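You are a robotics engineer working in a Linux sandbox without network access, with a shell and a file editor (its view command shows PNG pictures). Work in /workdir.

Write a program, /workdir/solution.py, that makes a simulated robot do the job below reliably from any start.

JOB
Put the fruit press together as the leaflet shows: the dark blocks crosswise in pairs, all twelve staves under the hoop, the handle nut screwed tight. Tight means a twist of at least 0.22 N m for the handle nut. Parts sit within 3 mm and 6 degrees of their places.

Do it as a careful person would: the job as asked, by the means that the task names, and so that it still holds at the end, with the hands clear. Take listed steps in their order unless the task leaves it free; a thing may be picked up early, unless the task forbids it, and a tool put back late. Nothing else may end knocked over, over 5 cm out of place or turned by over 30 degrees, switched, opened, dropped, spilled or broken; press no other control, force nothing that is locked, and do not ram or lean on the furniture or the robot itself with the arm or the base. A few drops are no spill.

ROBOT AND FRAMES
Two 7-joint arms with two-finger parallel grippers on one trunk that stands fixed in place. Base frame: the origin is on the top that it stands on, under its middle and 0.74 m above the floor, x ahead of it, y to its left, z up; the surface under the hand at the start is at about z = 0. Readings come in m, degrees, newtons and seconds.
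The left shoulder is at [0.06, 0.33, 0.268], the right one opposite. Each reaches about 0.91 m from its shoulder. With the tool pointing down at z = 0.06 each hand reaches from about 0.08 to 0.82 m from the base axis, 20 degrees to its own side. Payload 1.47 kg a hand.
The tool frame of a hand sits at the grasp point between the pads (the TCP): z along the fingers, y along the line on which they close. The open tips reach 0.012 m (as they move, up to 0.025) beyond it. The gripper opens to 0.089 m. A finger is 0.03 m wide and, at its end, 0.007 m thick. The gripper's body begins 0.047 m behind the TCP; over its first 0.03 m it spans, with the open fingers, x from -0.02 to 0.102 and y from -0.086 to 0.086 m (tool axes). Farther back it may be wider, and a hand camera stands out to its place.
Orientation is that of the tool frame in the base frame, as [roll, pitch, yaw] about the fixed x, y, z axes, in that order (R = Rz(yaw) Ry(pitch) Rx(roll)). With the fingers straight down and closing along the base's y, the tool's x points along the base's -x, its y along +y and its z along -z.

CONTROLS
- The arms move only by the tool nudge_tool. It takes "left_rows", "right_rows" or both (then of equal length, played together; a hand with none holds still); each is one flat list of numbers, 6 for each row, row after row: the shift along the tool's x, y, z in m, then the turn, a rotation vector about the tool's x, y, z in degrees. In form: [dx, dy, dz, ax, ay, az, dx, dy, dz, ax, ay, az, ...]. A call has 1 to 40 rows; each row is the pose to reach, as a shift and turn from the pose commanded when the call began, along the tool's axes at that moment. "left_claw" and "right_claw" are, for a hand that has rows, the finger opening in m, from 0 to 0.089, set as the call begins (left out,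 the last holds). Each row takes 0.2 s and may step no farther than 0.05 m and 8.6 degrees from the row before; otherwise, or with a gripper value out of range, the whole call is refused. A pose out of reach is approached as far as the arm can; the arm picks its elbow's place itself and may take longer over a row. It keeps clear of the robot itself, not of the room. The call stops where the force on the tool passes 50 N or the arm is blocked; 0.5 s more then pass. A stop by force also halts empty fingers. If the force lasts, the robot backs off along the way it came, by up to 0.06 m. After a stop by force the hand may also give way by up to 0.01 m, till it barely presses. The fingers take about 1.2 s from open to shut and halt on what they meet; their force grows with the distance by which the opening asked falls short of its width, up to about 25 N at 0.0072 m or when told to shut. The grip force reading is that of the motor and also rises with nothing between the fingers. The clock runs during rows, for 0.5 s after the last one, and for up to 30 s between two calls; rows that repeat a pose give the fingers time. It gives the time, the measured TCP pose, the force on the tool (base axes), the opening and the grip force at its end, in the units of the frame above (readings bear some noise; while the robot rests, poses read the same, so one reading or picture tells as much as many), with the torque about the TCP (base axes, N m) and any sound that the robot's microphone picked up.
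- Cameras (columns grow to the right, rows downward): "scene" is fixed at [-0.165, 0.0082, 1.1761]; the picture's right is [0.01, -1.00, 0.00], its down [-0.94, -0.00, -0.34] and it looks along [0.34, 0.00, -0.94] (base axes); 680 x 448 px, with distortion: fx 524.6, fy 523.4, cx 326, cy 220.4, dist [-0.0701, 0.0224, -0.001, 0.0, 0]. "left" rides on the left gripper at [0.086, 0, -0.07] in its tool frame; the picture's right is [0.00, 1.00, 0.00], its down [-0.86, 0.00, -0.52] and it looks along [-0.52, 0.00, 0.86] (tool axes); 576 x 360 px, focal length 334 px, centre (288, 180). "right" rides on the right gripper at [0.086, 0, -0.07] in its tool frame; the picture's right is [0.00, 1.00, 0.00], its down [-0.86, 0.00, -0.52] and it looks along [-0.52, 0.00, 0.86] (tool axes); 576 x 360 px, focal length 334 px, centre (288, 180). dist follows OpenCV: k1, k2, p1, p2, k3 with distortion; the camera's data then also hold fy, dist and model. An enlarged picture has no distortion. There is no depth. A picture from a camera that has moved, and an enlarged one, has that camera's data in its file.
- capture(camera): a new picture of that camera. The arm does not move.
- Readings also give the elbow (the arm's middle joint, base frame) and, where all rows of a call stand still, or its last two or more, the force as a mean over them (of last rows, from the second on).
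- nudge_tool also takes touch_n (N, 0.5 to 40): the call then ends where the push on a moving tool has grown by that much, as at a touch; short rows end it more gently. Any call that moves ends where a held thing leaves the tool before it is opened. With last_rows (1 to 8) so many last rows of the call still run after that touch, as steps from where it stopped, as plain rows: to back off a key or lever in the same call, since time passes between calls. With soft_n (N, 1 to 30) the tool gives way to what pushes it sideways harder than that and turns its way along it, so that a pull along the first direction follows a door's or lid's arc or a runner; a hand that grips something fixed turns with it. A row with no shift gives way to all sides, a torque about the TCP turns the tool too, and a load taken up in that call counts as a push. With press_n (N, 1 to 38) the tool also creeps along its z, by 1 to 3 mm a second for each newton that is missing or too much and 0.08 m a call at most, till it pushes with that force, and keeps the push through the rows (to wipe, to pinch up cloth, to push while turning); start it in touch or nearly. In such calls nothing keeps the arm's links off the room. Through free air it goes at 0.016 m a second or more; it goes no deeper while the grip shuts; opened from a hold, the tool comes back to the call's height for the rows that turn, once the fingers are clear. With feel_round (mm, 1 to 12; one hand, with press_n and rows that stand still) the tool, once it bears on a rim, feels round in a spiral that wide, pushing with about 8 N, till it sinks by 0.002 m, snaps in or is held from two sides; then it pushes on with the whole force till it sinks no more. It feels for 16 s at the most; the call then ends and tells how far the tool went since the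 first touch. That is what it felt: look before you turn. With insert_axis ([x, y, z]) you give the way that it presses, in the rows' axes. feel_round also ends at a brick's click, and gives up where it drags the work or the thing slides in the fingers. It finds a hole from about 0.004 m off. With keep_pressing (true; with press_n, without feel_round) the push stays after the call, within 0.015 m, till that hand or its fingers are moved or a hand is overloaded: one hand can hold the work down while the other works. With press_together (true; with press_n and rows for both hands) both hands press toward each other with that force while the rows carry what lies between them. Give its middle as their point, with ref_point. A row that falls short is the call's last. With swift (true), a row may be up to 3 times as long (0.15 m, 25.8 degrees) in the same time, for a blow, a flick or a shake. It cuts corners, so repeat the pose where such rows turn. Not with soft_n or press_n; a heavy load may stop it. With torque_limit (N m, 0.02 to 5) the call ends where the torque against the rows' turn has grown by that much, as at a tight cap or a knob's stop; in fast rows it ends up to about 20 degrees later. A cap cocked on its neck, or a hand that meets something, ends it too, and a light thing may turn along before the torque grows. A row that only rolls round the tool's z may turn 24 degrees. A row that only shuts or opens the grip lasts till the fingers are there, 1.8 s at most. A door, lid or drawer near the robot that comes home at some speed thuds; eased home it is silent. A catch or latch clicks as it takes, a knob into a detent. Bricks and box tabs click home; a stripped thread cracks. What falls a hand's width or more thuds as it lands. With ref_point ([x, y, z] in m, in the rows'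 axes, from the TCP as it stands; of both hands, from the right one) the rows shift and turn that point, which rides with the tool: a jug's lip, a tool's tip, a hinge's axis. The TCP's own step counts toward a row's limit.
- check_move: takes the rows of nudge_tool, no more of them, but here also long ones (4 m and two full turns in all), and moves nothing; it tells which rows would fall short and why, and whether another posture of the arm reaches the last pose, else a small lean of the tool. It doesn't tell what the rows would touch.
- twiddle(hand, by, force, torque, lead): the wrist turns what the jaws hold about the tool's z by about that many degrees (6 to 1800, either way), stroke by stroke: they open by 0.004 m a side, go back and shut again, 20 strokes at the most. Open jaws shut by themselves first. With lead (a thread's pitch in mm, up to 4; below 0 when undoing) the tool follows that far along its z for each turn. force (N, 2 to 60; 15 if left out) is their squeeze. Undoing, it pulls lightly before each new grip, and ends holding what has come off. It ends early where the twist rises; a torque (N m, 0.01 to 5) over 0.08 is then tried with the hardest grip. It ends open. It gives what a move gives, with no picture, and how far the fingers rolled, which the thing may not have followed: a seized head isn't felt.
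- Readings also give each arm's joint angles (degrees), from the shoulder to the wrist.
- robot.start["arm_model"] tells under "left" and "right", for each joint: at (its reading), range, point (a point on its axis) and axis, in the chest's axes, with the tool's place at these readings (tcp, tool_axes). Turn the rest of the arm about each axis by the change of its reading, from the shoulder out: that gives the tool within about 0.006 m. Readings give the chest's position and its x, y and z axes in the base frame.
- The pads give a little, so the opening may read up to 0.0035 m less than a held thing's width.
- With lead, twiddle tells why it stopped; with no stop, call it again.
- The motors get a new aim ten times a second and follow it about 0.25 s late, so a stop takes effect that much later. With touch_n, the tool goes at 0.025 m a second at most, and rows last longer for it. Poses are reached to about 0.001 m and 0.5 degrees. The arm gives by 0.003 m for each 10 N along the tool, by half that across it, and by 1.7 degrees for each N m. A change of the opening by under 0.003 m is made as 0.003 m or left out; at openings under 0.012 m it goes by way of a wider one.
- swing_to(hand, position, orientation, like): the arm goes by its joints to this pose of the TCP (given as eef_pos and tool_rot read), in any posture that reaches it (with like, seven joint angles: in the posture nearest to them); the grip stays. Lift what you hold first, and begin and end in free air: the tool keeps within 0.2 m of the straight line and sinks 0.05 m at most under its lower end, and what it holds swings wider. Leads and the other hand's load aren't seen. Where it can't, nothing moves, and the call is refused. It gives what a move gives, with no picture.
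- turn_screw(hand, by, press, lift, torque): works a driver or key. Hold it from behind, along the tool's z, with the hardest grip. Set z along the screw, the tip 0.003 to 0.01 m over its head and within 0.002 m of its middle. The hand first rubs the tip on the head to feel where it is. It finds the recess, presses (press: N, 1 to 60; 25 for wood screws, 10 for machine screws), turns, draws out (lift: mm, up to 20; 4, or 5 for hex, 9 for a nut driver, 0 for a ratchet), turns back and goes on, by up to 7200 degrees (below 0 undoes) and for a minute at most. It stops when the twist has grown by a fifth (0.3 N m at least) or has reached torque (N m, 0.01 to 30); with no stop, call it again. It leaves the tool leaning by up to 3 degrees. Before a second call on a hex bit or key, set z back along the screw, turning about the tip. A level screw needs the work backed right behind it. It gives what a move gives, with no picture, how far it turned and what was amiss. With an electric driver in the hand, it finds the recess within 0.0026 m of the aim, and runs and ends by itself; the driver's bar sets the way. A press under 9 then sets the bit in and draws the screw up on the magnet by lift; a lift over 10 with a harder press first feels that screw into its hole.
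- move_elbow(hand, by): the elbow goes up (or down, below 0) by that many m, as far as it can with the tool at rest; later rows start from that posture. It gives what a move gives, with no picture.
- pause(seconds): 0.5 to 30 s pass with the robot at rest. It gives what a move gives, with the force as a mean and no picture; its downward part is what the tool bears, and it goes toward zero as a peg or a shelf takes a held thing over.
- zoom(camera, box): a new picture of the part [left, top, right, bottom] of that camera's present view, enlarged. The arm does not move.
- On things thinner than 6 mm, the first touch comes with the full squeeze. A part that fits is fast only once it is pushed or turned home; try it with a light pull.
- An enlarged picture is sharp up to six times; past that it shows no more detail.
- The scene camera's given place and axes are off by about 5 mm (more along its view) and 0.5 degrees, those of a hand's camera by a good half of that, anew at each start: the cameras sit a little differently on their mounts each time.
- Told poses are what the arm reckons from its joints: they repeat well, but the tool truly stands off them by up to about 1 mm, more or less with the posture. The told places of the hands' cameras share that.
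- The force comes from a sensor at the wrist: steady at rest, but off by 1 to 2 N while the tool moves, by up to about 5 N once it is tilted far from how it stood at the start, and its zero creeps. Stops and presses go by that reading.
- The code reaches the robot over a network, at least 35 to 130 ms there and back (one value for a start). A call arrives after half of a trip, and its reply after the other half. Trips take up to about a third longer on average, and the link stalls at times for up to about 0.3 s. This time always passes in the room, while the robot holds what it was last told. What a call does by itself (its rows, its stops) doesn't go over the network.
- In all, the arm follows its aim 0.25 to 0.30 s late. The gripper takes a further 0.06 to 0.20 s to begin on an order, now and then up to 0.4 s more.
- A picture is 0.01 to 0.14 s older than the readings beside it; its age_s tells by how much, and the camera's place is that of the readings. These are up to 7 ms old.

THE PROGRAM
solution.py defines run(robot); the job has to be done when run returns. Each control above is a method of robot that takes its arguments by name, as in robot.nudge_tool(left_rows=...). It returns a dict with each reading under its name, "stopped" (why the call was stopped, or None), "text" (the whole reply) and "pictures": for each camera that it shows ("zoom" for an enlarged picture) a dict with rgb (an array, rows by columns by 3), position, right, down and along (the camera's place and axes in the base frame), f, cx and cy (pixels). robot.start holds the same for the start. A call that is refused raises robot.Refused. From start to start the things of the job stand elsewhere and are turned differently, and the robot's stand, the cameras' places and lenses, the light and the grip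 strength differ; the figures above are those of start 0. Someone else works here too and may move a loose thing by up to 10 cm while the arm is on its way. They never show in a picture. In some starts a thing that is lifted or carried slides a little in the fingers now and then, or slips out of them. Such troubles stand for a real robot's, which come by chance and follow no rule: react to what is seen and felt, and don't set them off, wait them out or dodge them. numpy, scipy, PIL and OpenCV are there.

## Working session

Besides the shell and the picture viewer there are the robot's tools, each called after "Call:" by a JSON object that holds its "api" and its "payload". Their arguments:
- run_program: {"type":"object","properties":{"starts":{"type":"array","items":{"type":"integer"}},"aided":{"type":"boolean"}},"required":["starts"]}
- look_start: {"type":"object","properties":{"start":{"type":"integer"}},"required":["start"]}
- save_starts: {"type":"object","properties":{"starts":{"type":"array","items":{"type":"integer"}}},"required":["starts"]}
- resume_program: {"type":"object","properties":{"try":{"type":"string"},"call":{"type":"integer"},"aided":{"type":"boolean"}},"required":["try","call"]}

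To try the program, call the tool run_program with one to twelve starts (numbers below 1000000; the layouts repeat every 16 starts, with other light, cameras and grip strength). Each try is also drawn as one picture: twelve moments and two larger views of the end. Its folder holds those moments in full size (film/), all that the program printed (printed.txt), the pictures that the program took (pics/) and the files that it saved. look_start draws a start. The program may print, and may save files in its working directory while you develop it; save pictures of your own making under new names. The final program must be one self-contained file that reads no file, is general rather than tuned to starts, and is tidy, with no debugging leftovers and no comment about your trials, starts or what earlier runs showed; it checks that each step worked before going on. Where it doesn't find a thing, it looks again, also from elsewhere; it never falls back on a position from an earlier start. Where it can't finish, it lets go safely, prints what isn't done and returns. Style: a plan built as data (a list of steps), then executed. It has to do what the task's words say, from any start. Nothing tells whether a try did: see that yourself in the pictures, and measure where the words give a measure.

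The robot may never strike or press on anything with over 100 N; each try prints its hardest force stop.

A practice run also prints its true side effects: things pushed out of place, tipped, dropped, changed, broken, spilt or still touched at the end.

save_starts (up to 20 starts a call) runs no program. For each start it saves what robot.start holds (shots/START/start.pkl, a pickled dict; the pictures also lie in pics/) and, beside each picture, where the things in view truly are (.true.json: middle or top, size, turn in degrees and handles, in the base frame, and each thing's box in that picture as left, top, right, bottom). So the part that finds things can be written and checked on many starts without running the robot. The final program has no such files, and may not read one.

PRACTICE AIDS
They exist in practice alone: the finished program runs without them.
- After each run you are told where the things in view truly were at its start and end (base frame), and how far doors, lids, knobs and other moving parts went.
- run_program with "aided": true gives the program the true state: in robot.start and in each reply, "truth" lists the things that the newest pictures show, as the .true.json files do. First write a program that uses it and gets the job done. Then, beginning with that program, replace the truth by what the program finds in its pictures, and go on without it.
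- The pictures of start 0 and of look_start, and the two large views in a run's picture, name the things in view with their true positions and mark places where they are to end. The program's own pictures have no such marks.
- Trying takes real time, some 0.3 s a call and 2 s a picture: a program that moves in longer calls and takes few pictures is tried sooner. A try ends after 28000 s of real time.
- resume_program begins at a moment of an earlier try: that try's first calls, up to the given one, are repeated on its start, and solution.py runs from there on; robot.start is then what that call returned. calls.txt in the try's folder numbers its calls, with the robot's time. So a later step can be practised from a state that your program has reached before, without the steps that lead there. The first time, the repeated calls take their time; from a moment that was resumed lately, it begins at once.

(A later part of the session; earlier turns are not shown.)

```bash
cd /workdir; cat src/30* src/40*
```

```text
# ---------------------------------------------------------------- arms and grippers

WIDE_OPEN = 0.089
CAMERA_TILT = 31.05
CAMERA_MOUNT = shift(0.086, 0, -0.07) @ turn(y=-CAMERA_TILT) @ turn(z=90)
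# Capsules of the right arm when it stands straight, from the shoulder: link, one end, other end, radius.
LINKS = [
    (0, (0, 0, -0.268), (0, 0, 0), 0.055),
    (1, (0, 0, 0), (0, 0.08, 0), 0.05),
    (2, (0, 0.085, 0), (0, 0.085, 0.11), 0.045),
    (2, (0, 0.08, 0.11), (0, 0, 0.11), 0.052),
    (2, (0, 0, 0.11), (0, 0, 0.2), 0.05),
    (3, (0, 0, 0.2), (0.0525, 0.015, 0.293), 0.052),
    (3, (0.0525, 0.015, 0.293), (0.0525, -0.075, 0.293), 0.047),
    (4, (0.0525, -0.08, 0.293), (-0.025, -0.08, 0.375), 0.045),
    (4, (-0.025, -0.075, 0.375), (-0.025, 0, 0.375), 0.047),
    (4, (-0.025, 0, 0.375), (-0.025, 0, 0.5), 0.045),
    (5, (-0.025, 0, 0.5), (-0.025, -0.065, 0.59), 0.035),
    (5, (-0.025, -0.06, 0.6355), (-0.025, 0.01, 0.6355), 0.043),
    (6, (-0.025, 0, 0.6355), (-0.101, 0, 0.62), 0.046),
    (6, (-0.101, 0, 0.61), (-0.101, 0, 0.72), 0.044)]


def tip_reach(opening):
    """How far the finger tips stand beyond the TCP."""
    return np.sqrt(0.055 ** 2 - (opening / 2 - 0.008) ** 2) - 0.030


def finger_shape(opening):
    tip, half = tip_reach(opening), opening / 2
    return Shape("fingers", 360, [solid for side in (-1, 1) for solid in (
        box(about(0.032), (side * half, side * (half + 0.007)), (tip - 0.042, tip)),
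        box(about(0.022), (side * half, side * (half + 0.014)), (tip - 0.05, tip - 0.0125)))])


def gripper_balls(opening):
    """Balls (x, y, z, radius) in the tool frame that fill the gripper and its camera."""
    tip, half = tip_reach(opening), opening / 2
    corner = [np.interp(opening, (0.009, 0.022, 0.05, 0.089), values)
              for values in ((0.046, 0.052, 0.064, 0.076), (-0.049, -0.050, -0.057, -0.071))]
    side = [(x, half + 0.0035, tip - 0.003 - back, 0.0035)
            for x in np.linspace(-0.013, 0.013, 5) for back in (0, 0.009, 0.018, 0.03)]
    side += [(x, half + 0.007, tip - back, 0.0065) for x in (-0.004, 0.004) for back in (0.018, 0.028, 0.038)]
    side += [(0, y, z, 0.011) for y, z in np.linspace((half + 0.008, tip - 0.047), corner, 4)]
    side += [(x, y, -0.053, 0.007) for x in (-0.016, 0.016) for y in (0.005, 0.018, 0.031, 0.044)]
    side += [(0, 0.029, -0.072, 0.025), (0, 0.022, -0.103, 0.032), (0, 0.012, -0.14, 0.04)]
    middle = [(0.084, 0, -0.086, 0.019), (0.099, 0, -0.078, 0.018), (0.045, 0, -0.117, 0.016),
              (0.064, 0, -0.103, 0.016), (-0.042, 0, -0.10, 0.026)]
    return np.vstack([side, np.array(side) * (1, -1, 1, 1), middle])


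class Arm:
    """Kinematics of one arm. Every method takes and gives many postures at once."""

    def __init__(self, model, chest, hand):
        self.at, self.range = np.array(model["at"]), np.array(model["range"])
        self.axes, self.points = unit(np.array(model["axis"])), np.array(model["point"]) + chest
        self.shoulder = self.points[0]
        self.mirror = -1 if hand == "left" else 1
        self.tool = shift(*(np.array(model["tcp"]) + chest))
        self.tool[:3, :3] = Rotation.from_matrix(np.transpose(model["tool_axes"])).as_matrix()
        straight = self.links(np.zeros((1, 7)))[0]
        balls = [(link, carry(inverse(straight[link]), centre * (1, self.mirror, 1) + self.shoulder), radius)
                 for link, one, other, radius in LINKS for centre in spaced(one, other, 0.04)]
        self.ball_links, self.ball_centres, self.radii = map(np.array, zip(*balls))

    def links(self, postures):
        poses = np.tile(np.eye(4), (len(postures), 8, 1, 1))
        for joint, (axis, point) in enumerate(zip(self.axes, self.points)):
            angle = np.radians(postures[:, joint] - self.at[joint])[:, None, None]
            cross = np.cross(np.eye(3), axis)
            step = poses[:, joint + 1]
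            step[:, :3, :3] += np.sin(angle) * cross + (1 - np.cos(angle)) * (cross @ cross)
            step[:, :3, 3] = point - step[:, :3, :3] @ point
            poses[:, joint + 1] = poses[:, joint] @ step
        return poses

    def tool_poses(self, postures):
        return self.links(postures)[:, 7] @ self.tool

    def balls(self, postures):
        poses = self.links(postures)[:, self.ball_links]
        return np.einsum("nkij,kj->nki", poses[..., :3, :3], self.ball_centres) + poses[..., :3, 3]

    def joints(self, links):
        """Points on the joints' axes, and these axes."""
        turned = links[:, :7, :3, :3]
        return (np.einsum("nkij,kj->nki", turned, self.points) + links[:, :7, :3, 3],
                np.einsum("nkij,kj->nki", turned, self.axes))

    def solve(self, pose, postures, rounds=8, locked=()):
        """The postures moved till the tool is at the pose, and which of them got there."""
        postures = np.array(postures, float)
        for _ in range(rounds):
            links = self.links(postures)
            tool = links[:, 7] @ self.tool
            points, axes = self.joints(links)
            jacobian = np.concatenate([np.cross(axes, tool[:, None, :3, 3] - points), 0.3 * axes], 2)
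            jacobian[:, list(locked)] = 0
            twist = Rotation.from_matrix(pose[:3, :3] @ tool[:, :3, :3].transpose(0, 2, 1)).as_rotvec()
            error = np.concatenate([pose[:3, 3] - tool[:, :3, 3], 0.3 * twist], 1)
            normal = jacobian.transpose(0, 2, 1) @ jacobian + 1e-4 * np.eye(6)
            step = (jacobian @ np.linalg.solve(normal, error[..., None]))[..., 0]
            postures += np.degrees(step / np.maximum(1, 2 * np.abs(step).max(1, keepdims=True)))
        return postures, np.linalg.norm(error, axis=1) < 5e-4

    def postures(self, pose):
        """Postures that reach the pose, spread over the elbow's circle."""
        x, y, _ = pose[:3, 3] - self.shoulder
        bearing = self.mirror * np.degrees(np.arctan2(y, x))
        seeds = [(bearing - roll, pitch, roll, 110, 0, 80, 0) for roll in range(-135, 136, 15) for pitch in (-30, 20)]
        postures, reached = self.solve(pose, seeds, 25, locked=[2])
        postures = (postures + 180) % 360 - 180
        return postures[reached & (self.leeway(postures) > 0)]

    def leeway(self, postures):
        """How far the joints stay from their limits, and the elbow from being straight."""
        limits = np.minimum(postures - self.range[:, 0], self.range[:, 1] - postures).min(1)
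        return np.minimum(limits, postures[:, 3] - 25)

    def swivel(self, postures):
        """How far the elbow is turned away from its highest place."""
        points, _ = self.joints(self.links(postures))
        line = unit(points[:, 5] - self.shoulder)
        elbow, up = unit(np.cross(line, points[:, 3] - self.shoulder)), unit(np.cross(line, (0, 0, 1)))
        return np.degrees(np.arccos(np.clip((elbow * up).sum(1), -1, 1)))


# ---------------------------------------------------------------- moving

Route = namedtuple("Route", "cost hand poses posture")
Load = namedtuple("Load", "thing in_hand width")
ROOM_TO_SLIDE = 0.012
ROOM_TO_OWN_BASE = 0.02


def link_up(start, goal, stops, free):
    """A way through some of the stops whose every leg is free, or None. It grows from both ends till they meet."""
    sides = [[start]], [[goal]]
    for stop in stops:
        links = []
        for side in sides:
            nearest = sorted(side[1:], key=lambda way: np.linalg.norm(way[-1] - stop))[:2]
            links.append(next((way + [stop] for way in side[:1] + nearest if free(way[-1], stop)), None))
            side.extend(filter(None, links[-1:]))
        if all(links):
            return links[0][1:] + links[1][-2::-1]
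    return None


class Rig:
    """The robot, with what is known of the room around it."""

    def __init__(self, robot):
        self.robot, self.state = robot, robot.start
        chest = np.array(self.state["chest position"])
        self.arms = {hand: Arm(self.state["arm_model"][hand], chest, hand) for hand in HANDS}
        self.things = []
        self.load = dict.fromkeys(HANDS)
        self.camera_error = {hand: np.eye(4) for hand in HANDS}
        self.table_colour = {}
        right = self.arms["right"]
        self.side_wall = min(-0.46, (right.balls(self.posture("right")[None])[..., 1] - right.radii).min() - 0.01)
        self.far_wall = 0.72
        self.ground = 0.0

    def command(self, control, **arguments):
        try:
            reply = getattr(self.robot, control)(**arguments)
        except self.robot.Refused as refusal:
            raise OutOfReach(f"{control} was refused: {refusal}") from refusal
        if "left_eef_pos" in reply:
            self.state = reply
        for hand, load in self.load.items():
            if load:
                load.thing.pose = self.pose(hand) @ load.in_hand
                if self.opening(hand) < load.width - 0.004 or "left the tool" in (reply.get("stopped") or ""):
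                    self.load[hand] = None
                    raise Trouble(f"the {load.thing.shape.name} slipped out of the fingers")
        return reply

    def in_sight(self, *but):
        """The known things, standing or held, that can hide others."""
        held = [load.thing for load in self.load.values() if load]
        return [thing for thing in self.things + held if thing.shape is not UNSEEN and thing not in but]

    def pose(self, hand):
        pose = shift(*self.state[hand + "_eef_pos"])
        pose[:3, :3] = Rotation.from_euler("xyz", self.state[hand + "_tool_rot"], degrees=True).as_matrix()
        return pose

    def posture(self, hand):
        return np.array(self.state[hand + "_joint angles"])

    def opening(self, hand):
        return float(np.clip(self.state[hand + "_opening"], 0, WIDE_OPEN))

    def other(self, hand):
        return HANDS[1 - HANDS.index(hand)]

    def body(self, hand, posture=None):
        """Centres and radii of the balls that fill an arm and its gripper, as they stand or in a posture."""
        arm, gripper = self.arms[hand], gripper_balls(self.opening(hand))
        postures = np.array([self.posture(hand) if posture is None else posture])
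        centres = np.vstack([arm.balls(postures)[0], carry(arm.tool_poses(postures)[0], gripper[:, :3])])
        return centres, np.r_[arm.radii, gripper[:, 3]]

    def room_gaps(self, centres, radii, spare=()):
        """How far balls stay from the table, the walls and the known things."""
        gaps = np.min([centres[..., 2] - self.ground, centres[..., 1] - self.side_wall,
                       self.far_wall - centres[..., 0]], axis=0) - radii
        for thing in self.things:
            if thing not in spare:
                gaps = np.minimum(gaps, thing.gaps(centres, radii))
        return gaps

    def hand_gap(self, pose, opening, spare=()):
        balls = gripper_balls(opening)
        return self.room_gaps(carry(pose, balls[:, :3]), balls[:, 3], spare).min()

    def clearance(self, hand, postures, with_hand=True, other_posture=None):
        """For each posture, the least gap between this arm and anything else.

        Without with_hand, the gripper counts as wide open, and only against the robot itself.
        """
        def gaps_to(balls, sizes, others, other_sizes):
            return (np.linalg.norm(balls[:, :, None] - others[..., None, :, :], axis=-1)
                    - sizes[:, None] - other_sizes).min((1, 2))

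        arm, load = self.arms[hand], self.load[hand]
        links, moving = arm.balls(postures), arm.ball_links >= 2
        tools = arm.tool_poses(postures)
        balls = gripper_balls(self.opening(hand) if with_hand else WIDE_OPEN)
        if with_hand and load:
            balls = np.vstack([balls, np.insert(carry(load.in_hand, load.thing.shape.skin), 3, ROOM_TO_SLIDE, axis=1)])
        end = np.einsum("nij,kj->nki", tools[:, :3, :3], balls[:, :3]) + tools[:, None, :3, 3]
        centres, radii = np.hstack([links[:, moving], end]), np.r_[arm.radii[moving], balls[:, 3]]
        count = len(radii) if with_hand else moving.sum()
        gaps = self.room_gaps(centres[:, :count], radii[:count], [load.thing] if load else []).min(1)
        wrist, trunk = arm.ball_links >= 5, arm.ball_links <= 2
        padded = np.r_[arm.radii[wrist], balls[:, 3] + ROOM_TO_OWN_BASE]
        gaps = np.minimum(gaps, gaps_to(np.hstack([links[:, wrist], end]), padded, links[:, trunk], arm.radii[trunk]))
        others, sizes = self.body(self.other(hand), other_posture)
        bulky = (radii > 0.01) | with_hand
        return np.minimum(gaps, gaps_to(centres[:, bulky], radii[bulky], others[sizes > 0.01], sizes[sizes > 0.01]) - 0.015)

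    def route(self, hand, poses, other_posture=None):
        """The best posture at the first pose from which the arm can go on through the others."""
        arm = self.arms[hand]
        postures = arm.postures(poses[-1])
        costs = np.zeros(len(postures))
        for pose in reversed(poses):
            if len(postures):
                postures, reached = arm.solve(pose, postures)
                leeway, gap = arm.leeway(postures), self.clearance(hand, postures, False, other_posture)
                costs = np.maximum(costs, 0.01 * arm.swivel(postures) + 0.06 * np.maximum(20 - leeway, 0)
                                   + 40 * np.maximum(0.05 - gap, 0) + 0.03 * np.maximum(25 - postures[:, 5], 0)
                                   + 0.01 * np.maximum(np.abs(postures[:, 2]) - 60, 0))
                good = reached & (leeway > 4) & (gap > 0.012)
                postures, costs = postures[good], costs[good]
        if not len(postures):
            return None
        change = np.abs(postures - self.posture(hand))
        costs += 0.003 * change[:, :6].max(1) + 0.001 * change[:, 6]
        return Route(costs.min(), hand, poses, postures[costs.argmin()])

    def way_to(self, hand, goal):
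        """Postures between which the arm can swing freely from where it is to the goal."""
        arm, start = self.arms[hand], self.posture(hand)
        both = np.array([start, goal])
        ends = np.minimum(self.clearance(hand, both) - 0.004, 0.025)

        def free(*stops):
            path = np.vstack([spaced(one, other, 5) for one, other in zip(stops, stops[1:])])
            needed = np.minimum((ends + 0.0008 * np.linalg.norm(path[:, None] - both, axis=2)).min(1), 0.025)
            return all((self.clearance(hand, path[part::3]) > needed[part::3]).all() for part in range(min(3, len(path))))

        if free(start, goal):
            return [goal]
        for height in (0.06, 0.12, 0.2):
            lifted = [arm.solve(raised(pose, height), [posture])[0][0] for pose, posture in zip(arm.tool_poses(both), both)]
            if arm.leeway(np.array(lifted)).min() > 3 and free(start, *lifted, goal):
                return [*lifted, goal]
        chance = np.random.default_rng(0)
        stops = start + (goal - start) * chance.uniform(-0.2, 1.2, (1500, 1)).clip(0, 1)
        stops += chance.normal(0, 1, stops.shape) * chance.choice((6, 15, 30), (len(stops), 1))
        stops = stops[(arm.leeway(stops) > 5) & (arm.tool_poses(stops)[:, 2, 2] < -0.3)]
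        way = link_up(start, goal, (stop for stop in stops if self.clearance(hand, stop[None])[0] > 0.03), free)
        if way is None:
            raise OutOfReach(f"no free way for the {hand} arm")
        note("linked", np.round(way))
        return way

    def swing(self, hand, goal, pose=None):
        """Go by the joints, in pieces so short that the tool moves nearly straight. Tell whether the arm kept to them."""
        arm, start = self.arms[hand], self.posture(hand)
        first, *between, last = arm.tool_poses(np.linspace(start, goal, 5))
        twist = twist_of(inverse(first) @ last)
        bulge, sway = np.max([apart(tool, first @ pose_of(twist * part / 4)) for part, tool in enumerate(between, 1)], axis=0)
        if bulge < 0.035 and sway < 4:
            target = last if pose is None else pose
            angles = Rotation.from_matrix(target[:3, :3]).as_euler("xyz", degrees=True)
            try:
                stopped = self.command("swing_to", hand=hand, position=target[:3, 3].tolist(),
                                       orientation=angles.tolist(), like=goal.tolist())["stopped"]
                if stopped:
                    raise Trouble(f"the {hand} arm was stopped: {stopped}")
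                return np.abs(self.posture(hand) - goal)[3:].max() < 15
            except OutOfReach:
                note("refused", start.round(), goal.round())
                if np.abs(goal - start).max() < 30:
                    raise
        return self.swing(hand, (start + goal) / 2) and self.swing(hand, goal, pose)

    def travel(self, route):
        """Go to the first pose of a route. If the arm takes another posture on the way, go on from that one."""
        if route is None:
            raise OutOfReach("a place is out of reach")
        for _ in range(3):
            *stops, goal = self.way_to(route.hand, route.posture)
            if all(self.swing(route.hand, stop) for stop in stops) and self.swing(route.hand, goal, route.poses[0]):
                return
            note("TROUBLE", "astray")
        raise OutOfReach(f"the {route.hand} arm does not take the posture")

    def slide(self, hand, pose, step=0.025, **options):
        """Move the tool straight to the pose, and tell why it stopped, if it did."""
        twist = twist_of(inverse(self.pose(hand)) @ pose)
        distance, angle = apart(self.pose(hand), pose)
        count = min(39, int(max(distance / step, angle / 6)) + 1)
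        rows = [twist * min(1, row / count) for row in range(1, count + 2)]
        return self.command("nudge_tool", **{hand + "_rows": np.ravel(rows).tolist()}, **options)["stopped"]

    def glide(self, hand, pose, **options):
        """Slide where nothing should be in the way."""
        stopped = self.slide(hand, pose, **options)
        if stopped:
            raise Trouble(f"the {hand} hand met something: {stopped}")
        if apart(self.pose(hand), pose)[0] > 0.01:
            raise Trouble(f"the {hand} hand fell short")

    def settle(self, hand, pose):
        """Glide to the pose and take out what error is left."""
        for _ in range(3):
            self.glide(hand, pose)
            distance, angle = apart(self.pose(hand), pose)
            if distance < 0.0005 and angle < 0.3:
                break

    def claw(self, hand, opening):
        """Set the fingers and give the opening that they reach."""
        self.command("nudge_tool", **{hand + "_rows": [0.0] * 12, hand + "_claw": min(float(opening), WIDE_OPEN)})
        return self.opening(hand)

    def picture(self, hand, middle=None, radius=None):
        """A view from a hand's camera, enlarged about a ball if one is given."""
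        plain = self.robot.start["pictures"][hand]
        size = np.array(plain["rgb"].shape[1::-1])
        if middle is not None:
            x, y, depth = carry(inverse(self.pose(hand) @ CAMERA_MOUNT @ self.camera_error[hand]), middle)
            half = size * max(plain["f"] * radius / max(depth, 0.01) * np.hypot(1, y / depth) / size[1], 1 / 8)
            if half[1] < 0.45 * size[1]:
                centre = np.clip(plain["f"] * np.array([x, y]) / depth + (plain["cx"], plain["cy"]), half, size - half)
                reply = self.command("zoom", camera=hand, box=np.r_[centre - half, centre + half].round().tolist())
                return View(self, hand, reply["pictures"]["zoom"])
        return View(self, hand, self.command("capture", camera=hand)["pictures"][hand])
```

```bash
cd /workdir; cat src/50*
```

```text
# ---------------------------------------------------------------- seeing

Outline = namedtuple("Outline", "points directions share")
Edges = namedtuple("Edges", "pixels normals offsets contrasts")
Match = namedtuple("Match", "pose edges colour share")


def ramp(values, none, full):
    return np.clip((values - none) / (full - none), 0, 1)


def in_portions(function, points, size):
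    """A function's values for an array of points, worked out for about so many at a time to spare memory."""
    return np.concatenate([function(part) for part in np.array_split(points, 1 + points.size // (3 * size))])


class View:
    """One picture of a hand's camera, with what stood in its way."""

    def __init__(self, rig, hand, picture):
        self.rig, self.hand, self.tool = rig, hand, rig.pose(hand)
        self.told = shift(*picture["position"])
        axes = np.transpose([picture["right"], picture["down"], picture["along"]])
        self.told[:3, :3] = Rotation.from_matrix(axes).as_matrix()
        self.focal, self.centre = picture["f"], np.array([picture["cx"], picture["cy"]]) - 0.5
        self.rgb = picture["rgb"]
        self.size = np.array(self.rgb.shape[1::-1])
        self.level = cv2.GaussianBlur(np.sqrt(self.rgb.astype(np.float32) + 10), (0, 0), 0.8)
        along = cv2.blur(self.level, (1, 5))
        self.faint = max(0.12, 3 * float(np.median(np.linalg.norm(along[:, 2:] - along[:, :-2], axis=2))))
        self.fingers = Thing(finger_shape(rig.opening(hand)), self.tool)
        arm = rig.arms[hand]
        lower = arm.ball_links <= 4
        centres, radii = rig.body(rig.other(hand))
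        self.ball_centres = np.vstack([arm.balls(rig.posture(hand)[None])[0, lower], centres[radii > 0.006]])
        self.ball_radii = np.r_[arm.radii[lower], radii[radii > 0.006]]
        self.colours = {}

    @property
    def camera(self):
        return self.told @ self.rig.camera_error[self.hand]

    @property
    def eye(self):
        return self.camera[:3, 3]

    def flatten(self, local):
        return self.focal * local[..., :2] / np.maximum(local[..., 2:], 1e-3) + self.centre

    def project(self, points):
        return self.flatten(carry(inverse(self.camera), points))

    def on_plane(self, pixels, height):
        """Where the pixels' rays meet a level plane."""
        rays = np.c_[(pixels - self.centre) / self.focal, np.ones(len(pixels))] @ self.camera[:3, :3].T
        return self.eye + rays * ((height - self.eye[2]) / np.minimum(rays[:, 2:], -0.05))

    def pixel_size(self, point):
        return np.linalg.norm(point - self.eye) / self.focal

    def frames(self, pixels):
        return ((pixels > 3) & (pixels < self.size - 4)).all(-1)

    def shows(self, points, others=()):
        """Which points lie in the picture with nothing known before them."""
        def clear(part):
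            ways, balls = part - eye, self.ball_centres - eye
            lengths = (ways ** 2).sum(1)[:, None]
            along = np.clip(ways @ balls.T / lengths, 0, 1)
            free = ((balls ** 2).sum(1) - 2 * along * (ways @ balls.T) + along ** 2 * lengths > self.ball_radii ** 2).all(1)
            near = part - 0.003 * unit(ways)
            for thing in (self.fingers, *others):
                free &= ~thing.hides(eye, near, 0.001)
            return free

        eye, shown = self.eye, self.frames(self.project(points))
        if shown.any():
            shown[shown] = in_portions(clear, points[shown], 3000)
        return shown

    def own_edges(self, thing, pixels_apart):
        """The edges that a thing turns to the camera."""
        eye, step = carry(inverse(thing.pose), self.eye), pixels_apart * self.pixel_size(thing.middle)
        points, directions = map(np.vstack, zip(*[solid.edges(eye, step) for solid in thing.shape.solids if solid.drawn]))
        points, directions = carry(thing.pose, points), directions @ thing.pose[:3, :3].T
        across = np.linalg.norm(np.cross(directions, unit(points - self.eye)), axis=1) > 0.25
        seen = across & ~thing.hides(self.eye, points, -0.0002)
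        return points[seen], directions[seen]

    def outline(self, thing, others=()):
        points, directions = self.own_edges(thing, 5)
        shown = self.shows(points, [other for other in others if other is not thing])
        return Outline(points[shown], directions[shown], shown.mean() if len(shown) else 0)

    def lookup(self, image, points, layers=()):
        """An image's values where the points show; nought for those outside the picture."""
        def values(part):
            pixels = self.project(part)
            columns, rows = np.moveaxis(np.clip(pixels + 0.5, 0, self.size - 1).astype(int), -1, 0)
            return image[(*layers, rows, columns)].astype(np.float32) * self.frames(pixels)

        return in_portions(values, points, 30000)

    def sample(self, image, pixels):
        flat = pixels.reshape(len(pixels), -1, 2).astype(np.float32)
        values = cv2.remap(image, flat, None, cv2.INTER_LINEAR, borderMode=cv2.BORDER_REPLICATE)
        return values.reshape(pixels.shape[:-1] + image.shape[2:])

    def nearest_edges(self, outline, reach):
        """For each point: its pixel, the normal there, and how far along it the picture has an edge (or nan)."""
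        pixels = self.project(outline.points)
        along = unit(self.project(outline.points + 1e-4 * outline.directions) - pixels)
        normals = along[:, ::-1] * (1, -1)
        steps = np.arange(-np.ceil(reach) - 2, np.ceil(reach) + 3)
        line = pixels[:, None, None] + steps[:, None, None] * normals[:, None, None]
        profile = self.sample(self.level, line + np.arange(-2, 3)[:, None] * along[:, None, None]).mean(2)
        strength = np.linalg.norm(profile[:, 2:] - profile[:, :-2], axis=2)
        before, here, after = strength[:, :-2], strength[:, 1:-1], strength[:, 2:]
        offsets = steps[2:-2] + 0.5 * (before - after) / np.minimum(before - 2 * here + after, -1e-6)
        peaks = (here >= before) & (here > after) & (here > self.faint)
        worth = peaks * np.sqrt(np.minimum(here, 8 * self.faint)) * np.exp(-(steps[2:-2] / reach) ** 2)
        best = np.arange(len(pixels)), worth.argmax(1)
        return Edges(pixels, normals, np.where(peaks[best], offsets[best], np.nan), worth[best] ** 2 / (8 * self.faint))

    def verdict(self, thing, others):
        """The shares of a thing's edges and of its colours that the picture has, and the share of it that shows."""
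        outline = self.outline(thing, others)
        if len(outline.points) < 8:
            return 0.0, 0.0, 0.0
        near = max(1.2, 0.0008 / self.pixel_size(thing.middle))
        edges = np.mean(np.abs(self.nearest_edges(outline, 1.5 * near).offsets) < near)
        tints = []
        for colour, core in thing.shape.cores.items():
            points = carry(thing.pose, core)
            points = points[self.shows(points, others)]
            if len(points):
                tints.append(self.lookup(self.colour(colour), points).mean())
        return edges, min(tints, default=1.0), outline.share

    def table_pixels(self):
        """The colours that the picture has where the table lies before the robot."""
        points = lattice(spaced(0.05, 0.55, 0.01), spaced(-0.42, 0.42, 0.01), 0.0)
        columns, rows = self.project(points[self.shows(points)]).astype(int).T
        return self.rgb[rows, columns]

    def colour(self, name):
        """How well each pixel has a colour, judged against that of the table."""
        if not self.colours:
            smooth = cv2.GaussianBlur(self.rgb.astype(np.float32), (0, 0), 1.0)
            light = np.log((smooth + 6) / (self.rig.table_colour[self.hand] + 6), dtype=np.float32)
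            red, yellow, bright = light[..., 0] - light[..., 1], light[..., 1] - light[..., 2], light.mean(2)
            hue, strength = np.degrees(np.arctan2(yellow, red)), np.hypot(red, yellow)
            grey = ramp(strength, 0.28, 0.18)
            colours = {
                "red": ramp(np.abs(hue + 12), 28, 20) * ramp(strength, 0.07, 0.13),
                "dark": ramp(np.abs(hue - 29), 26, 19) * ramp(strength, 0.05, 0.1) * ramp(bright, 0.1, -0.15),
                "oak": ramp(np.abs(hue - 60), 20, 13) * ramp(strength, 0.15, 0.25),
                "black": grey * ramp(bright, -0.35, -0.7),
                "steel": grey}
            self.colours = {key: image.astype(np.float16) for key, image in colours.items()}
        return self.colours[name]

    def unblocked(self, others):
        """The mask of the pixels that look on the table past all that is known."""
        grid = np.stack(np.meshgrid(*[np.arange(2, side, 4) for side in self.size]), -1)
        points = self.on_plane(grid.reshape(-1, 2), 0.01)
        return cv2.resize(self.shows(points, others).reshape(grid.shape[:2]).astype(np.float32), tuple(self.size))

    @cached_property
    def edge_maps(self):
        """For six directions, how well an edge with that normal lies near each pixel."""
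        size = self.pixel_size(self.on_plane(self.centre[None], 0)[0])
        level = cv2.GaussianBlur(self.level, (0, 0), max(0.3, 0.0005 / size))
        across, down = (cv2.Sobel(level, -1, *order) * max(1, 0.0005 / size) / 4 for order in ((1, 0), (0, 1)))
        whole = np.sqrt((across ** 2 + down ** 2).sum(2))
        brush = cv2.getStructuringElement(cv2.MORPH_ELLIPSE, (2 * int(0.002 / size + 0.5) + 1,) * 2)
        maps = []
        for angle in np.radians(np.arange(0, 180, 30)):
            part = np.linalg.norm(across * np.cos(angle) + down * np.sin(angle), axis=2).astype(np.float32)
            edge = ramp(part, self.faint, 3 * self.faint) * (part > 0.9 * whole)
            maps.append(cv2.GaussianBlur(cv2.dilate(edge, brush), (0, 0), 0.001 / size) - 0.3)
        return np.array(maps, np.float16)

    def support(self, maps, points, directions):
        """The edge maps' values for edges through points; rows of points share their directions."""
        first = points.reshape(-1, *directions.shape)[0]
        along = self.project(first + 1e-4 * directions) - self.project(first)
        return self.lookup(maps, points, [np.round(np.degrees(np.arctan2(along[:, 0], -along[:, 1])) / 30).astype(int) % 6])

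    def edge_scores(self, maps, shape, pose, places):
        """How well edge maps bear out a shape in a pose that is shifted to each of some neighbouring places."""
        middle = places.mean(0)
        pixels_apart = max(5, 0.1 * shape.radius / self.pixel_size(middle))
        points, directions = self.own_edges(Thing(shape, shift(*middle) @ pose), pixels_apart)
        if not len(points):
            return np.zeros(len(places))
        return self.support(maps, points - middle + places[:, None], directions).mean(1)


def adjust(shape, views, poses_of, spread, reaches, others=(), seen=None):
    """The values for which poses_of(values), one pose for each view, lays the shape's edges on the pictures'.

    Edges are first sought about the poses in seen, where these are given.
    """
    spread = np.array(spread, float)
    values = np.zeros(len(spread))
    for reach in reaches:
        pairs = []
        for index, (view, pose) in enumerate(zip(views, seen or poses_of(values * spread))):
            thing = Thing(shape, pose)
            outline = view.outline(thing, others)
            if len(outline.points):
                span = max(2, reach / view.pixel_size(thing.middle))
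                pixels, normals, offsets, _ = view.nearest_edges(outline, span)
                good = ~np.isnan(offsets)
                pairs.append((index, inverse(view.camera), carry(inverse(pose), outline.points[good]),
                              (pixels + normals * offsets[:, None])[good], normals[good] / (0.3 * span)))
        if not pairs:
            break

        def misses(trial):
            poses = poses_of(trial * spread)
            return np.concatenate([((views[index].flatten(carry(back @ poses[index], points)) - pixels) * normals).sum(1)
                                   for index, back, points, pixels, normals in pairs])

        now = misses(values)
        slopes = np.transpose([(misses(values + 0.01 * step) - now) / 0.01 for step in np.eye(len(values))])
        change = np.zeros(len(values))
        for softness in (100, 3, 2, 1, 1):
            weighted = slopes.T * 0.25 / (1 + ((now + slopes @ change) / softness) ** 2) ** 1.5
            change = -np.linalg.solve(weighted @ slopes + np.eye(len(values)), weighted @ now + values)
        values, seen = values + change, None
    return values * spread


def judge(thing, views, others=()):
    """How well views bear out a thing: the shares of its edges and of its colours that are there, and of it that shows.

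    Of several views, the last share is that of the second best.
    """
    others = [other for other in others if other is not thing]
    edges, colours, shares = np.transpose([view.verdict(thing, others) for view in views])
    weights = shares / max(shares.sum(), 1e-9)
    return Match(thing.pose, weights @ edges, weights @ colours, np.sort(shares)[-2:][0])


def merit(match):
    return match.edges * match.colour * min(1, 0.4 + match.share)


def believable(match, share=0.45, colour=0.6):
    return match.edges > 0.6 and match.colour >= colour and match.share > share


def confirmed(match, share, colour):
    """Whether a thing shows where it is expected. There, clear edges make up for colours that shine or shade has spoilt."""
    return believable(match, share, colour if match.edges < 0.85 else 0.2)


def refit(thing, views, spread, reaches, others=(), axes=np.eye(4)):
    """Fit a thing to views; spread tells how far it may shift and turn along the axes."""
    others = [other for other in others if other is not thing]
    hinge = shift(*thing.middle)
    hinge[:3, :3] = axes[:3, :3]
    rest = inverse(hinge) @ thing.pose
    twist = adjust(thing.shape, views, lambda twist: [hinge @ pose_of(twist) @ rest] * len(views), spread, reaches, others)
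    return judge(Thing(thing.shape, hinge @ pose_of(twist) @ rest), views, others)


def best_fit(thing, *how):
    """Refit a thing. A middling match may have caught a wrong edge, and is tried anew from a little aside."""
    match = refit(thing, *how)
    starts = [turn(z=angle) @ shift(0.005) for angle in range(0, 360, 60)] if 0.35 < match.edges < 0.8 else []
    return max([match] + [refit(Thing(thing.shape, shift(*start[:3, 3]) @ match.pose), *how) for start in starts], key=merit)


def distinct(shape, scored, distance, angle, most):
    """The best of scored poses that lie farther from each other than a distance or an angle."""
    chosen, marks = [], []
    for _, pose in sorted(scored, key=lambda pair: -pair[0]):
        middle = carry(pose, shape.middle)
        if all(np.linalg.norm(middle - mark) > distance or apart(pose, other)[1] > angle for other, mark in zip(chosen, marks)):
            chosen.append(pose)
            marks.append(middle)
            if len(chosen) == most:
                break
    return chosen


def hunt(view, shape, poses, others, area, most=6):
    """Places in a view where a thing may lie in one of the poses, shifted over an area; the likeliest first."""
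    corners = view.on_plane(np.array([(0, 0), (0, 1), (1, 0), (1, 1)]) * view.size, 0)[:, :2]
    low, high = np.maximum(corners.min(0) - shape.radius, area[0]), np.minimum(corners.max(0) + shape.radius, area[1])
    step = max(0.004, shape.radius / 35)
    spots = lattice(np.arange(low[0], high[0], step), np.arange(low[1], high[1], step), 0.0)
    if not len(spots):
        return []
    free = view.unblocked(others)
    maps, found = view.edge_maps * free, []
    colour, core = next(iter(shape.cores.items()), (None, None))
    if colour:
        core, tint = core[::max(1, len(core) // 10)], view.colour(colour) * free
        size = view.pixel_size(view.on_plane(view.centre[None], 0)[0])
        to_colour = size * cv2.distanceTransform((tint < 0.5).astype(np.uint8), cv2.DIST_L2, 3)
        close = to_colour < 0.004 + np.ptp(core, axis=0).max() / 2
        spots = spots[view.lookup(close, spots + carry(poses[0], shape.middle)) > 0]
    for pose in poses:
        tints = view.lookup(tint, spots[:, None] + carry(pose, core)).mean(1) if colour else np.ones(len(spots))
        for places, shares in clusters(shape, spots[tints > 0.45], tints[tints > 0.45]):
            scores = view.edge_scores(maps, shape, pose, places) + 0.2 * (shares - 1)
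            best = [index for index in np.argsort(-scores)[:4] if scores[index] > 0.05]
            found += [(scores[index], shift(*places[index]) @ pose) for index in best]
    return distinct(shape, found, 0.6 * shape.radius, 360, most)


def clusters(shape, places, values):
    """Places, and values that go with them, in groups from which a shape looks much the same."""
    cells = np.floor(places[:, :2] / (0.08 + shape.radius)) @ (1, 1000)
    return [(places[cells == cell], values[cells == cell]) for cell in np.unique(cells)]


def all_ways(shape):
    """Orientations about ten degrees apart that cover all the ways in which a shape can be turned."""
    rolls = range(0, shape.period or 1, 10 if np.ptp(shape.skin[:, :2]) > 0.04 else 22)
    return [turn(z=heading) @ turn(y=tilt) @ turn(z=roll)
            for tilt in range(0, 91 if shape.reversible else 181, 9)
            for heading in np.linspace(0, 360, 1 + int(40 * np.sin(np.radians(tilt))), endpoint=False) for roll in rolls]


def rummage(views, shape, others, spot):
    """Poses in which a thing may lie near a spot any way up, also on or against others; the likeliest first.

    They are tried wherever the views, taken together, leave room for the thing's colour.
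    """
    colour, core = next(iter(shape.cores.items()))
    step, counts = 0.004, (110, 110, 42)
    points = spot + step * (np.indices(counts).reshape(3, -1).T - (55, 55, -0.5))
    tinted = np.array([view.lookup(view.colour(colour), points) > 0.3 for view in views])
    likely = np.flatnonzero(tinted.sum(0) >= 2)
    shown = np.array([view.shows(points[likely], others) for view in views])
    votes = (shown & tinted[:, likely]).sum(0)
    free = np.min([other.gaps(points[likely], 0.0) for other in others], axis=0) > 0.001
    likely = likely[free & (votes >= 2) & (votes > 0.7 * shown.sum(0))]
    cells, room = np.transpose(np.unravel_index(likely, counts)), np.zeros(counts)
    room.flat[likely] = 1
    room, cells = np.pad(room, 20), cells + 20
    anchor = core[np.linalg.norm(core - core.mean(0), axis=1).argmin()]
    core, found = core[np.linspace(0, len(core) - 1, 12).astype(int)], []
    for way in all_ways(shape):
        pose = way @ shift(*-anchor)
        fills = room[tuple((cells[:, None] + np.round(carry(pose, core) / step).astype(int)).T)].mean(0)
        fits = (fills > 0.55) & (points[likely, 2] + carry(pose, shape.skin)[:, 2].min() > -0.006)
        for places, shares in clusters(shape, points[likely[fits]], fills[fits]):
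            scores = np.mean([view.edge_scores(view.edge_maps, shape, pose, places) for view in views], axis=0) + 0.2 * shares
            found.append((scores.max(), shift(*places[scores.argmax()]) @ pose))
    return distinct(shape, found, 0.012, 15, 30)


def table_edge(views, axis, places, along, length, others):
    """The first of the places on an axis where a straight edge of some length crosses the table's plane, or None."""
    points = np.zeros((len(places), len(along), 3))
    points[..., axis], points[..., 1 - axis] = places[:, None], along
    directions = np.tile(np.eye(3)[1 - axis], (len(along), 1))
    edges = []
    for view in views:
        shown = view.shows(points.reshape(-1, 3), others).reshape(points.shape[:2])
        there = (view.support(view.edge_maps, points, directions) > 0.15) & shown
        long_enough = (there.sum(1) * (along[1] - along[0]) > length) & (there.sum(1) > 0.85 * shown.sum(1))
        edges += list(np.flatnonzero(long_enough)[:1])
    return places[min(edges)] if edges else None
```

```bash
cd /workdir; cat src/60*
```

```text
# ---------------------------------------------------------------- knowing the table

STOCK = ((FULL_RACK, 2), (DISC, 1), (HOOP, 1), (COLLAR, 1), (BLOCK, 4), (NUT, 1))
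COLOURED = (DISC, BLOCK, COLLAR, STAVE, NUT)
FIRST_LOOKS = (("left", 0.42, 0.42), ("right", 0.42, -0.05), ("right", 0.2, -0.12), ("right", 0.36, -0.5),
               ("left", 0.15, 0.15), ("left", 0.4, 0.15))
FURTHER_LOOKS = [("left" if y > 0 else "right", x, y)
                 for y in (0.55, -0.4, 0.25, -0.15, -0.7, 0.02, 0.8) for x in (0.25, 0.55, 0.05)]
ON_TABLE = (0.01, 0.01, 0.0002, 0.1, 0.1, 10)
ANY_WAY = (0.006, 0.006, 0.006, 8, 8, 8)
UNCALIBRATED = (0.01, 0.01, 0.008, 0.4, 0.4, 3)
ON_MOUNT = (0.004, 0.004, 0.008, 0.6, 0.6, 0.6)
FROM_AFAR = (0.005, 0.003, 0.002, 0.0012)
FROM_NEAR = (0.005, 0.003, 0.0015, 0.001, 0.0006)


def viewpoint(target, distance, heading, elevation):
    """The tool pose from which the camera looks at a point, so many degrees below the horizon."""
    tool = pointing_down(heading, elevation - 90 + CAMERA_TILT)
    return shift(*(target - carry(tool @ CAMERA_MOUNT, np.array([0, 0, distance])))) @ tool


def resting_poses(shape, fallen):
    """For each side that a thing rests on as laid out, or also after a fall, its poses about the origin."""
    def headings(rest):
        if abs(rest[2, 2]) > 0.999:
            return range(0, shape.period or 1, 6 if shape.radius > 0.08 else 12)
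        return range(0, 180 if shape.reversible else 360, 9)

    rests = RESTS.get(shape, [np.eye(4)])[:None if fallen else 1]
    return [[turn(z=angle) @ rest for angle in headings(rest)] for rest in rests]


def close_fit(thing, views, others):
    """Fit a thing to enlarged views. It stays as it rests, unless another way fits clearly better."""
    level, free = (best_fit(thing, views, spread, FROM_NEAR, others) for spread in (ON_TABLE, ANY_WAY))
    return free if free.edges > level.edges + 0.06 else level


def cheapest(routes):
    return min(filter(None, routes), key=lambda route: route.cost, default=None)


class Room:
    """Finds the things on the table and keeps track of them."""

    def __init__(self, rig):
        self.rig, self.things = rig, rig.things
        self.pan = None
        self.seated, self.parking = {}, {}
        self.at_work = None

    def area(self):
        return np.array([(-0.08, self.rig.side_wall - (0.45 if self.pan is None else 0)), (self.rig.far_wall, 1.0)])

    def loose(self, shape):
        return [thing for thing in self.things if thing.shape is shape and thing not in self.seated]

    def on_seat(self, shape, seat):
        return [thing for thing, taken in self.seated.items() if thing.shape is shape and apart(seat, taken)[0] < 0.005]

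    def move_pan(self, pose):
        self.pan.pose = pose
        for thing, seat in self.seated.items():
            thing.pose = pose @ seat

    def find_parking(self):
        """Choose for each hand a place up on its own side, out of the other's way."""
        rig, middle = self.rig, self.pan.pose[:2, 3]
        for hand, arm in rig.arms.items():
            routes = []
            for x, y, heading in product((0.2, 0.32, 0.44), (0.38, 0.48, 0.58), (0, 90 * arm.mirror, 180)):
                pose = shift(x, middle[1] - arm.mirror * y, 0.38) @ pointing_down(heading)
                route = rig.route(hand, [pose], np.zeros(7)) if rig.hand_gap(pose, WIDE_OPEN) > 0.04 else None
                if route:
                    nearest = np.linalg.norm(arm.balls(route.posture[None])[0, arm.ball_links > 2, :2] - middle, axis=1).min()
                    routes.append(route._replace(cost=route.cost + 6 * max(0, 0.42 - nearest)))
            if not routes:
                raise Trouble(f"there is no room to park the {hand} arm")
            self.parking[hand] = cheapest(routes)

    def call_on(self, hand):
        """Give a hand the middle of the table."""
        if self.at_work != hand:
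            self.rig.travel(self.parking[self.rig.other(hand)])
            self.at_work = hand

    def look(self, hand, target, distance, headings=range(0, 360, 45), elevations=(90, 75, 60), radius=None):
        """A picture of a point from the handiest of several sides."""
        rig, target = self.rig, np.array(target)
        routes = []
        for heading in headings:
            for elevation in elevations:
                pose = viewpoint(target, distance, heading, elevation)
                route = rig.route(hand, [pose]) if rig.hand_gap(pose, rig.opening(hand)) > 0.02 else None
                routes.append(route and route._replace(cost=route.cost + 0.01 * abs(elevation - elevations[0])))
        rig.travel(cheapest(routes))
        return rig.picture(hand, radius and target, radius)

    def views_round(self, hand, target, distance, radius=None):
        """Pictures of a point from those of four sides that the hand can reach, and then from above."""
        first = heading_of(self.rig.pose(hand) @ turn(y=180))
        for quarter in range(5):
            farther, elevations = (0.1, (85, 75)) if quarter == 4 else (0, (62, 75))
            headings = first + 90 * quarter + np.array([0, -20, 20])
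            try:
                yield self.look(hand, target, distance + farther, headings, elevations, radius)
            except OutOfReach:
                continue

    def views_over(self, looks):
        """Pictures from high over those points of the table that their hands can reach."""
        for hand, x, y in looks:
            try:
                if self.parking:
                    self.call_on(hand)
                yield self.look(hand, (x, y, 0), 0.5, (0, 180, -45, -90, 45, 90) if abs(y) > 0.45 else (0, 180))
            except OutOfReach:
                continue

    def views_aside(self):
        """Slanting pictures of the table beyond the side wall as it is assumed."""
        for x in (0.36, 0.48, 0.24):
            try:
                yield self.look("right", (x, self.rig.side_wall - 0.15, 0), 0.6, (-90, -110, -70), (50, 42, 58))
            except OutOfReach:
                continue

    def plausible(self, thing, others):
        """Whether a thing rests on something, and lies neither in the table, nor in others, nor in the robot."""
        skin, inside, doubt = thing.skin, carry(thing.pose, thing.shape.inside), 0.006 + 0.06 * thing.shape.radius
        bases = np.array([arm.shoulder[:2] for arm in self.rig.arms.values()])
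        return (-doubt < skin[:, 2].min() and min(skin[:, 2].min(), *(other.gaps(skin, 0).min() for other in others)) < doubt
                and all(np.mean(other.gaps(inside, 0) < -0.001) < 0.15 for other in others)
                and np.linalg.norm(skin[:, None, :2] - bases, axis=2).min() > 0.05)

    def best_of(self, shape, matches, others, share=0.45):
        """The different things that believable matches stand for; the best first."""
        scored = [(merit(match), match.pose) for match in matches
                  if believable(match, share) and self.plausible(Thing(shape, match.pose), others)]
        return [Thing(shape, pose) for pose in distinct(shape, scored, 0.6 * shape.radius, 360, 8)]

    def sightings(self, shape, views, area=None, fallen=False, spread=ON_TABLE, guesses=(), ignored=()):
        """Where the views show a shape on the table, or at one of the guesses, and nothing else is known to be."""
        others, area = self.rig.in_sight(*ignored), self.area() if area is None else area
        matches = []
        for view in views:
            starts = [pose for poses in resting_poses(shape, fallen) for pose in hunt(view, shape, poses, others, area)]
            matches += [refit(Thing(shape, pose), [view], spread, FROM_AFAR, others) for pose in [*guesses, *starts]]
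        return self.best_of(shape, matches, others)

    def find_walls(self, views):
        """Set the walls to the table's edges where the views show these, and tell whether they show the side edge."""
        rig, known = self.rig, self.rig.in_sight()
        side = table_edge(views, 1, np.arange(rig.side_wall + 0.02, -1.1, -0.003), spaced(0.1, 0.72, 0.005), 0.2, known)
        far = table_edge(views, 0, np.arange(0.7, 1.1, 0.003), spaced(-0.9, 0.9, 0.005), 0.12, known)
        rig.side_wall = rig.side_wall if side is None else side + 0.005
        rig.far_wall = rig.far_wall if far is None else far - 0.005
        return side is not None

    def find_leaflet(self, views):
        """Put the leaflet's stand in the place of the room that was kept free for it."""
        known = self.rig.in_sight()
        spots = lattice(spaced(0.42, 0.72, 0.005), self.pan.pose[1, 3] + spaced(-0.4, 0.4, 0.005), 0.0)
        points, directions = LEAFLET.solids[0].edges(np.zeros(3), 0.025)
        points, directions = points[::2], directions[::2]
        ways = [turn(z=angle) for angle in range(-12, 13, 2)]
        scores = np.zeros((len(ways), len(spots)))
        for view in views:
            maps = view.edge_maps * view.unblocked(known)
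            scores += [view.support(maps, carry(way, points) + spots[:, None], carry(way, directions)).mean(1) for way in ways]
        way, spot = np.unravel_index(scores.argmax(), scores.shape)
        note("leaflet", scores.max())
        if scores.max() > 0.3:
            self.things[:] = known + [Thing(LEAFLET, shift(*spots[spot]) @ ways[way])]

    def turn_pan(self, shape, views, angles):
        """Turn the pan's frame by that one of the angles at which the views bear out a shape best."""
        poses = [self.pan.pose @ turn(z=angle) for angle in angles]
        others = [thing for thing in self.rig.in_sight() if thing.shape is not shape]
        worth = [sum((edges - 0.3) * share for edges, _, share in (view.verdict(Thing(shape, pose), others) for view in views))
                 for pose in poses]
        note("turn", shape.name, np.round(np.sort(worth)[-3:], 1))
        self.move_pan(poses[np.argmax(worth)])

    def calibrate(self, hand):
        """Learn how the camera sits on its hand from views of the pan from all round."""
        rig, views, seen = self.rig, [], []
        self.call_on(hand)
        for view in self.views_round(hand, carry(self.pan.pose, np.array([0, 0, 0.05])), 0.28):
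            near = self.pan.pose[:2, 3] + [[-0.025], [0.025]]
            matches = [refit(Thing(PAN, pose), [view], UNCALIBRATED, (0.003, 0.003, 0.002, 0.001))
                       for height in spaced(-0.015, 0.015, 0.006)
                       for pose in hunt(view, PAN, [shift(z=height) @ turn(z=heading_of(self.pan.pose))], [], near, 1)]
            for match in sorted(filter(believable, matches), key=merit)[-1:]:
                views.append(view)
                seen.append(match.pose)
        if len(views) < 3:
            raise Trouble(f"the {hand} camera did not see the pan from enough sides")

        def pan_pose(values):
            return self.pan.pose @ shift(*values[6:8]) @ turn(z=values[8])

        def poses_of(values):
            return [view.camera @ inverse(pose_of(values[:6])) @ inverse(view.camera) @ pan_pose(values) for view in views]

        def improve(seen):
            values = adjust(PAN, views, poses_of, ON_MOUNT + (0.02, 0.02, 3), (0.002, 0.0015, 0.001), seen=seen)
            rig.camera_error[hand] = rig.camera_error[hand] @ pose_of(values[:6])
            self.move_pan(pan_pose(values))

        improve(seen)
        self.turn_pan(PAN, views, range(-14, 15, 2))
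        improve(None)
        note("calib", hand, len(views), twist_of(rig.camera_error[hand]), self.pan.pose[:2, 3], round(heading_of(self.pan.pose), 1), np.round([judge(self.pan, [view]).edges for view in views], 2))
        return views

    def count_stock(self, views):
        """Add what the views show of the parts that are still missing, and tell whether all are there."""
        for shape, count in STOCK:
            missing = count - len(self.loose(RACK if shape is FULL_RACK else shape))
            for thing in self.sightings(shape, views)[:missing] if missing else ():
                if shape is FULL_RACK:
                    self.things += [Thing(RACK, thing.pose)] + [Thing(STAVE, thing.pose @ place) for place in RACK_PLACES]
                else:
                    self.things.append(thing)
        return all(len(self.loose(RACK if shape is FULL_RACK else shape)) == count for shape, count in STOCK)

    def take_stock(self):
        """Find the walls, the pan and all parts, and calibrate both cameras."""
        rig, further = self.rig, self.views_over(FURTHER_LOOKS)
        rig.ground, self.pan = SPINDLE_TOP, None
        self.things[:] = Thing(CAMERA_POLE, np.eye(4)), Thing(UNSEEN, np.eye(4))
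        views = [rig.picture(hand) for hand in HANDS] + list(self.views_over(FIRST_LOOKS))

        def look_further(what):
            view = next(further, None)
            if view is None:
                raise Hopeless(f"could not find {what}")
            views.append(view)

        for hand in HANDS:
            rig.table_colour[hand] = np.median(np.vstack([view.table_pixels() for view in views if view.hand == hand]), axis=0)
        pans = self.sightings(PAN, views[2:], spread=UNCALIBRATED)
        while not pans:
            look_further("the pan")
            pans = self.sightings(PAN, views[-1:], spread=UNCALIBRATED)
        self.pan = Thing(PAN, levelled(pans[0].pose))
        self.things.append(self.pan)
        for view in () if self.find_walls(views) else self.views_aside():
            views.append(view)
            note("TROUBLE", "aside")
            if self.find_walls(views):
                break
        self.find_parking()
        self.turn_pan(SPOUT, self.calibrate("right") + self.calibrate("left"), range(0, 360, 30))
        self.find_leaflet(views)
        self.find_walls(views)
        rig.ground = 0.0
        complete = self.count_stock(views)
        while not complete:
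            look_further("all parts")
            complete = self.count_stock(views[-1:])
        note("walls", rig.side_wall, rig.far_wall, [(t.shape.name, t.pose[:2, 3].round(3).tolist(), round(heading_of(t.pose))) for t in self.things if t.shape is not STAVE])

    def in_pan(self, thing):
        return np.linalg.norm(thing.middle[:2] - self.pan.pose[:2, 3]) < 0.11

    def group_of(self, thing):
        """The things that stand and move together with this one."""
        if thing is self.pan or thing in self.seated:
            return [self.pan, *self.seated]
        for rack in self.loose(RACK) if thing.shape is STAVE else ():
            staves = [stave for stave in self.loose(STAVE) if rack.gaps(stave.pose[None, :3, 3], 0)[0] < 0]
            if thing in staves:
                return [rack] + staves
        return [thing]

    def move_group(self, group, pose):
        change = pose @ inverse(group[0].pose)
        for member in group:
            member.pose = change @ member.pose

    def glimpses(self, hand, group, shape, guesses):
        """Where things that stand together and make up a shape may be: near where they were, or else anywhere."""
        spot, views = carry(group[0].pose, shape.middle) * (1, 1, 0), []
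        hand = hand if abs(spot[1]) < 0.2 else HANDS[int(spot[1] < 0)]
        self.call_on(hand)
        for view in self.views_round(hand, spot + (0, 0, 0.02), 0.38):
            views.append(view)
            yield from self.sightings(shape, [view], spot[:2] + [[-0.25], [0.25]], True, guesses=guesses, ignored=group)[:2]
        if len(group) == 1 and len(views) > 1:
            others = self.rig.in_sight(*group)
            starts = [*guesses, *(rummage(views, shape, others, spot) if shape in COLOURED else ())]
            matches = [refit(Thing(shape, pose), views, ANY_WAY, FROM_AFAR, others) for pose in starts]
            note("rummage", [(show(match.pose), np.round(match[1:], 2)) for match in sorted(matches, key=merit)[:-4:-1]])
            yield from self.best_of(shape, matches, others, share=0.2)[:3]
        for view in self.views_over(FIRST_LOOKS + FURTHER_LOOKS):
            yield from self.sightings(shape, [view], None, True, ignored=group)[:2]

    def search(self, hand, group, shape, guesses=()):
        """Find things that stand together again. A glimpse counts once enlarged pictures from two sides bear it out."""
        for glimpse in self.glimpses(hand, group, shape, guesses):
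            others, views = self.rig.in_sight(*group), []
            for view in self.views_round(self.at_work, glimpse.middle, 0.3, shape.radius + 0.02):
                views.append(view)
                if len(views) > 1 and judge(glimpse, views, others).share > 0.4:
                    break
            near = glimpse.middle[:2] + [[-0.02], [0.02]]
            rivals = self.sightings(shape, views, near, True, ignored=group)[:3] if shape in RESTS else []
            matches = [close_fit(thing, views, others) for thing in [glimpse, *rivals] if views]
            found = self.best_of(shape, matches, others, share=0.2)
            note("seek", shape.name, show(glimpse.pose), len(rivals), [(show(one.pose), np.round(judge(one, views, others)[1:], 2), off(group[0], one.pose)) for one in found])
            if found:
                self.move_group(group, found[0].pose)
                return views
        raise Hopeless(f"could not find the {shape.name} again")

    def seek_press(self, hand):
        """Find the press again. If it has been moved, its ribs and its spout tell how it is turned."""
        group, before = self.group_of(self.pan), self.pan.pose
        self.search(hand, group, round_parts(joined(group).shape))
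        self.move_pan(shift(*self.pan.pose[:2, 3]) @ turn(z=heading_of(before)))
        if apart(before, self.pan.pose)[0] > 0.004:
            views = list(self.views_round(self.at_work, self.pan.middle, 0.28))
            self.turn_pan(PAN, views, range(-15, 15))
            self.turn_pan(SPOUT, views, range(0, 360, 30))

    def seek(self, hand, thing, guesses=()):
        """Find a thing again that was moved or has fallen, first of all at the poses in guesses."""
        if thing not in self.things:
            self.things.append(thing)
        if thing in self.seated:
            return self.seek_press(hand)
        group = self.group_of(thing)
        if len(group) > 1:
            views = self.search(hand, group, joined(group).shape)
            if believable(judge(thing, views, self.rig.in_sight()), share=0.1):
                return
        self.search(hand, [thing], thing.shape, guesses)

    def free_spots(self, thing):
        """Places on the table with room all round for a thing, the roomiest and nearest first."""
        rig = self.rig
        spots = lattice(spaced(0.14, 0.52, 0.02), self.pan.pose[1, 3] + spaced(-0.5, 0.5, 0.02), 0.02)
        to_things = [other.gaps(spots, 0.0) for other in self.things if other is not thing]
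        to_bases = [np.linalg.norm(spots[:, :2] - arm.shoulder[:2], axis=1) - 0.14 for arm in rig.arms.values()]
        gaps = np.min([*to_things, *to_bases, spots[:, 1] - rig.side_wall - 0.06], axis=0)
        chosen = []
        for index in np.argsort(0.1 * np.linalg.norm(spots - thing.middle, axis=1) - np.minimum(gaps, 0.11)):
            if gaps[index] > thing.shape.radius + 0.01 and all(np.linalg.norm(spots[index] - other) > 0.1 for other in chosen):
                chosen.append(spots[index])
        return [shift(*spot[:2]) for spot in chosen[:6]]
```

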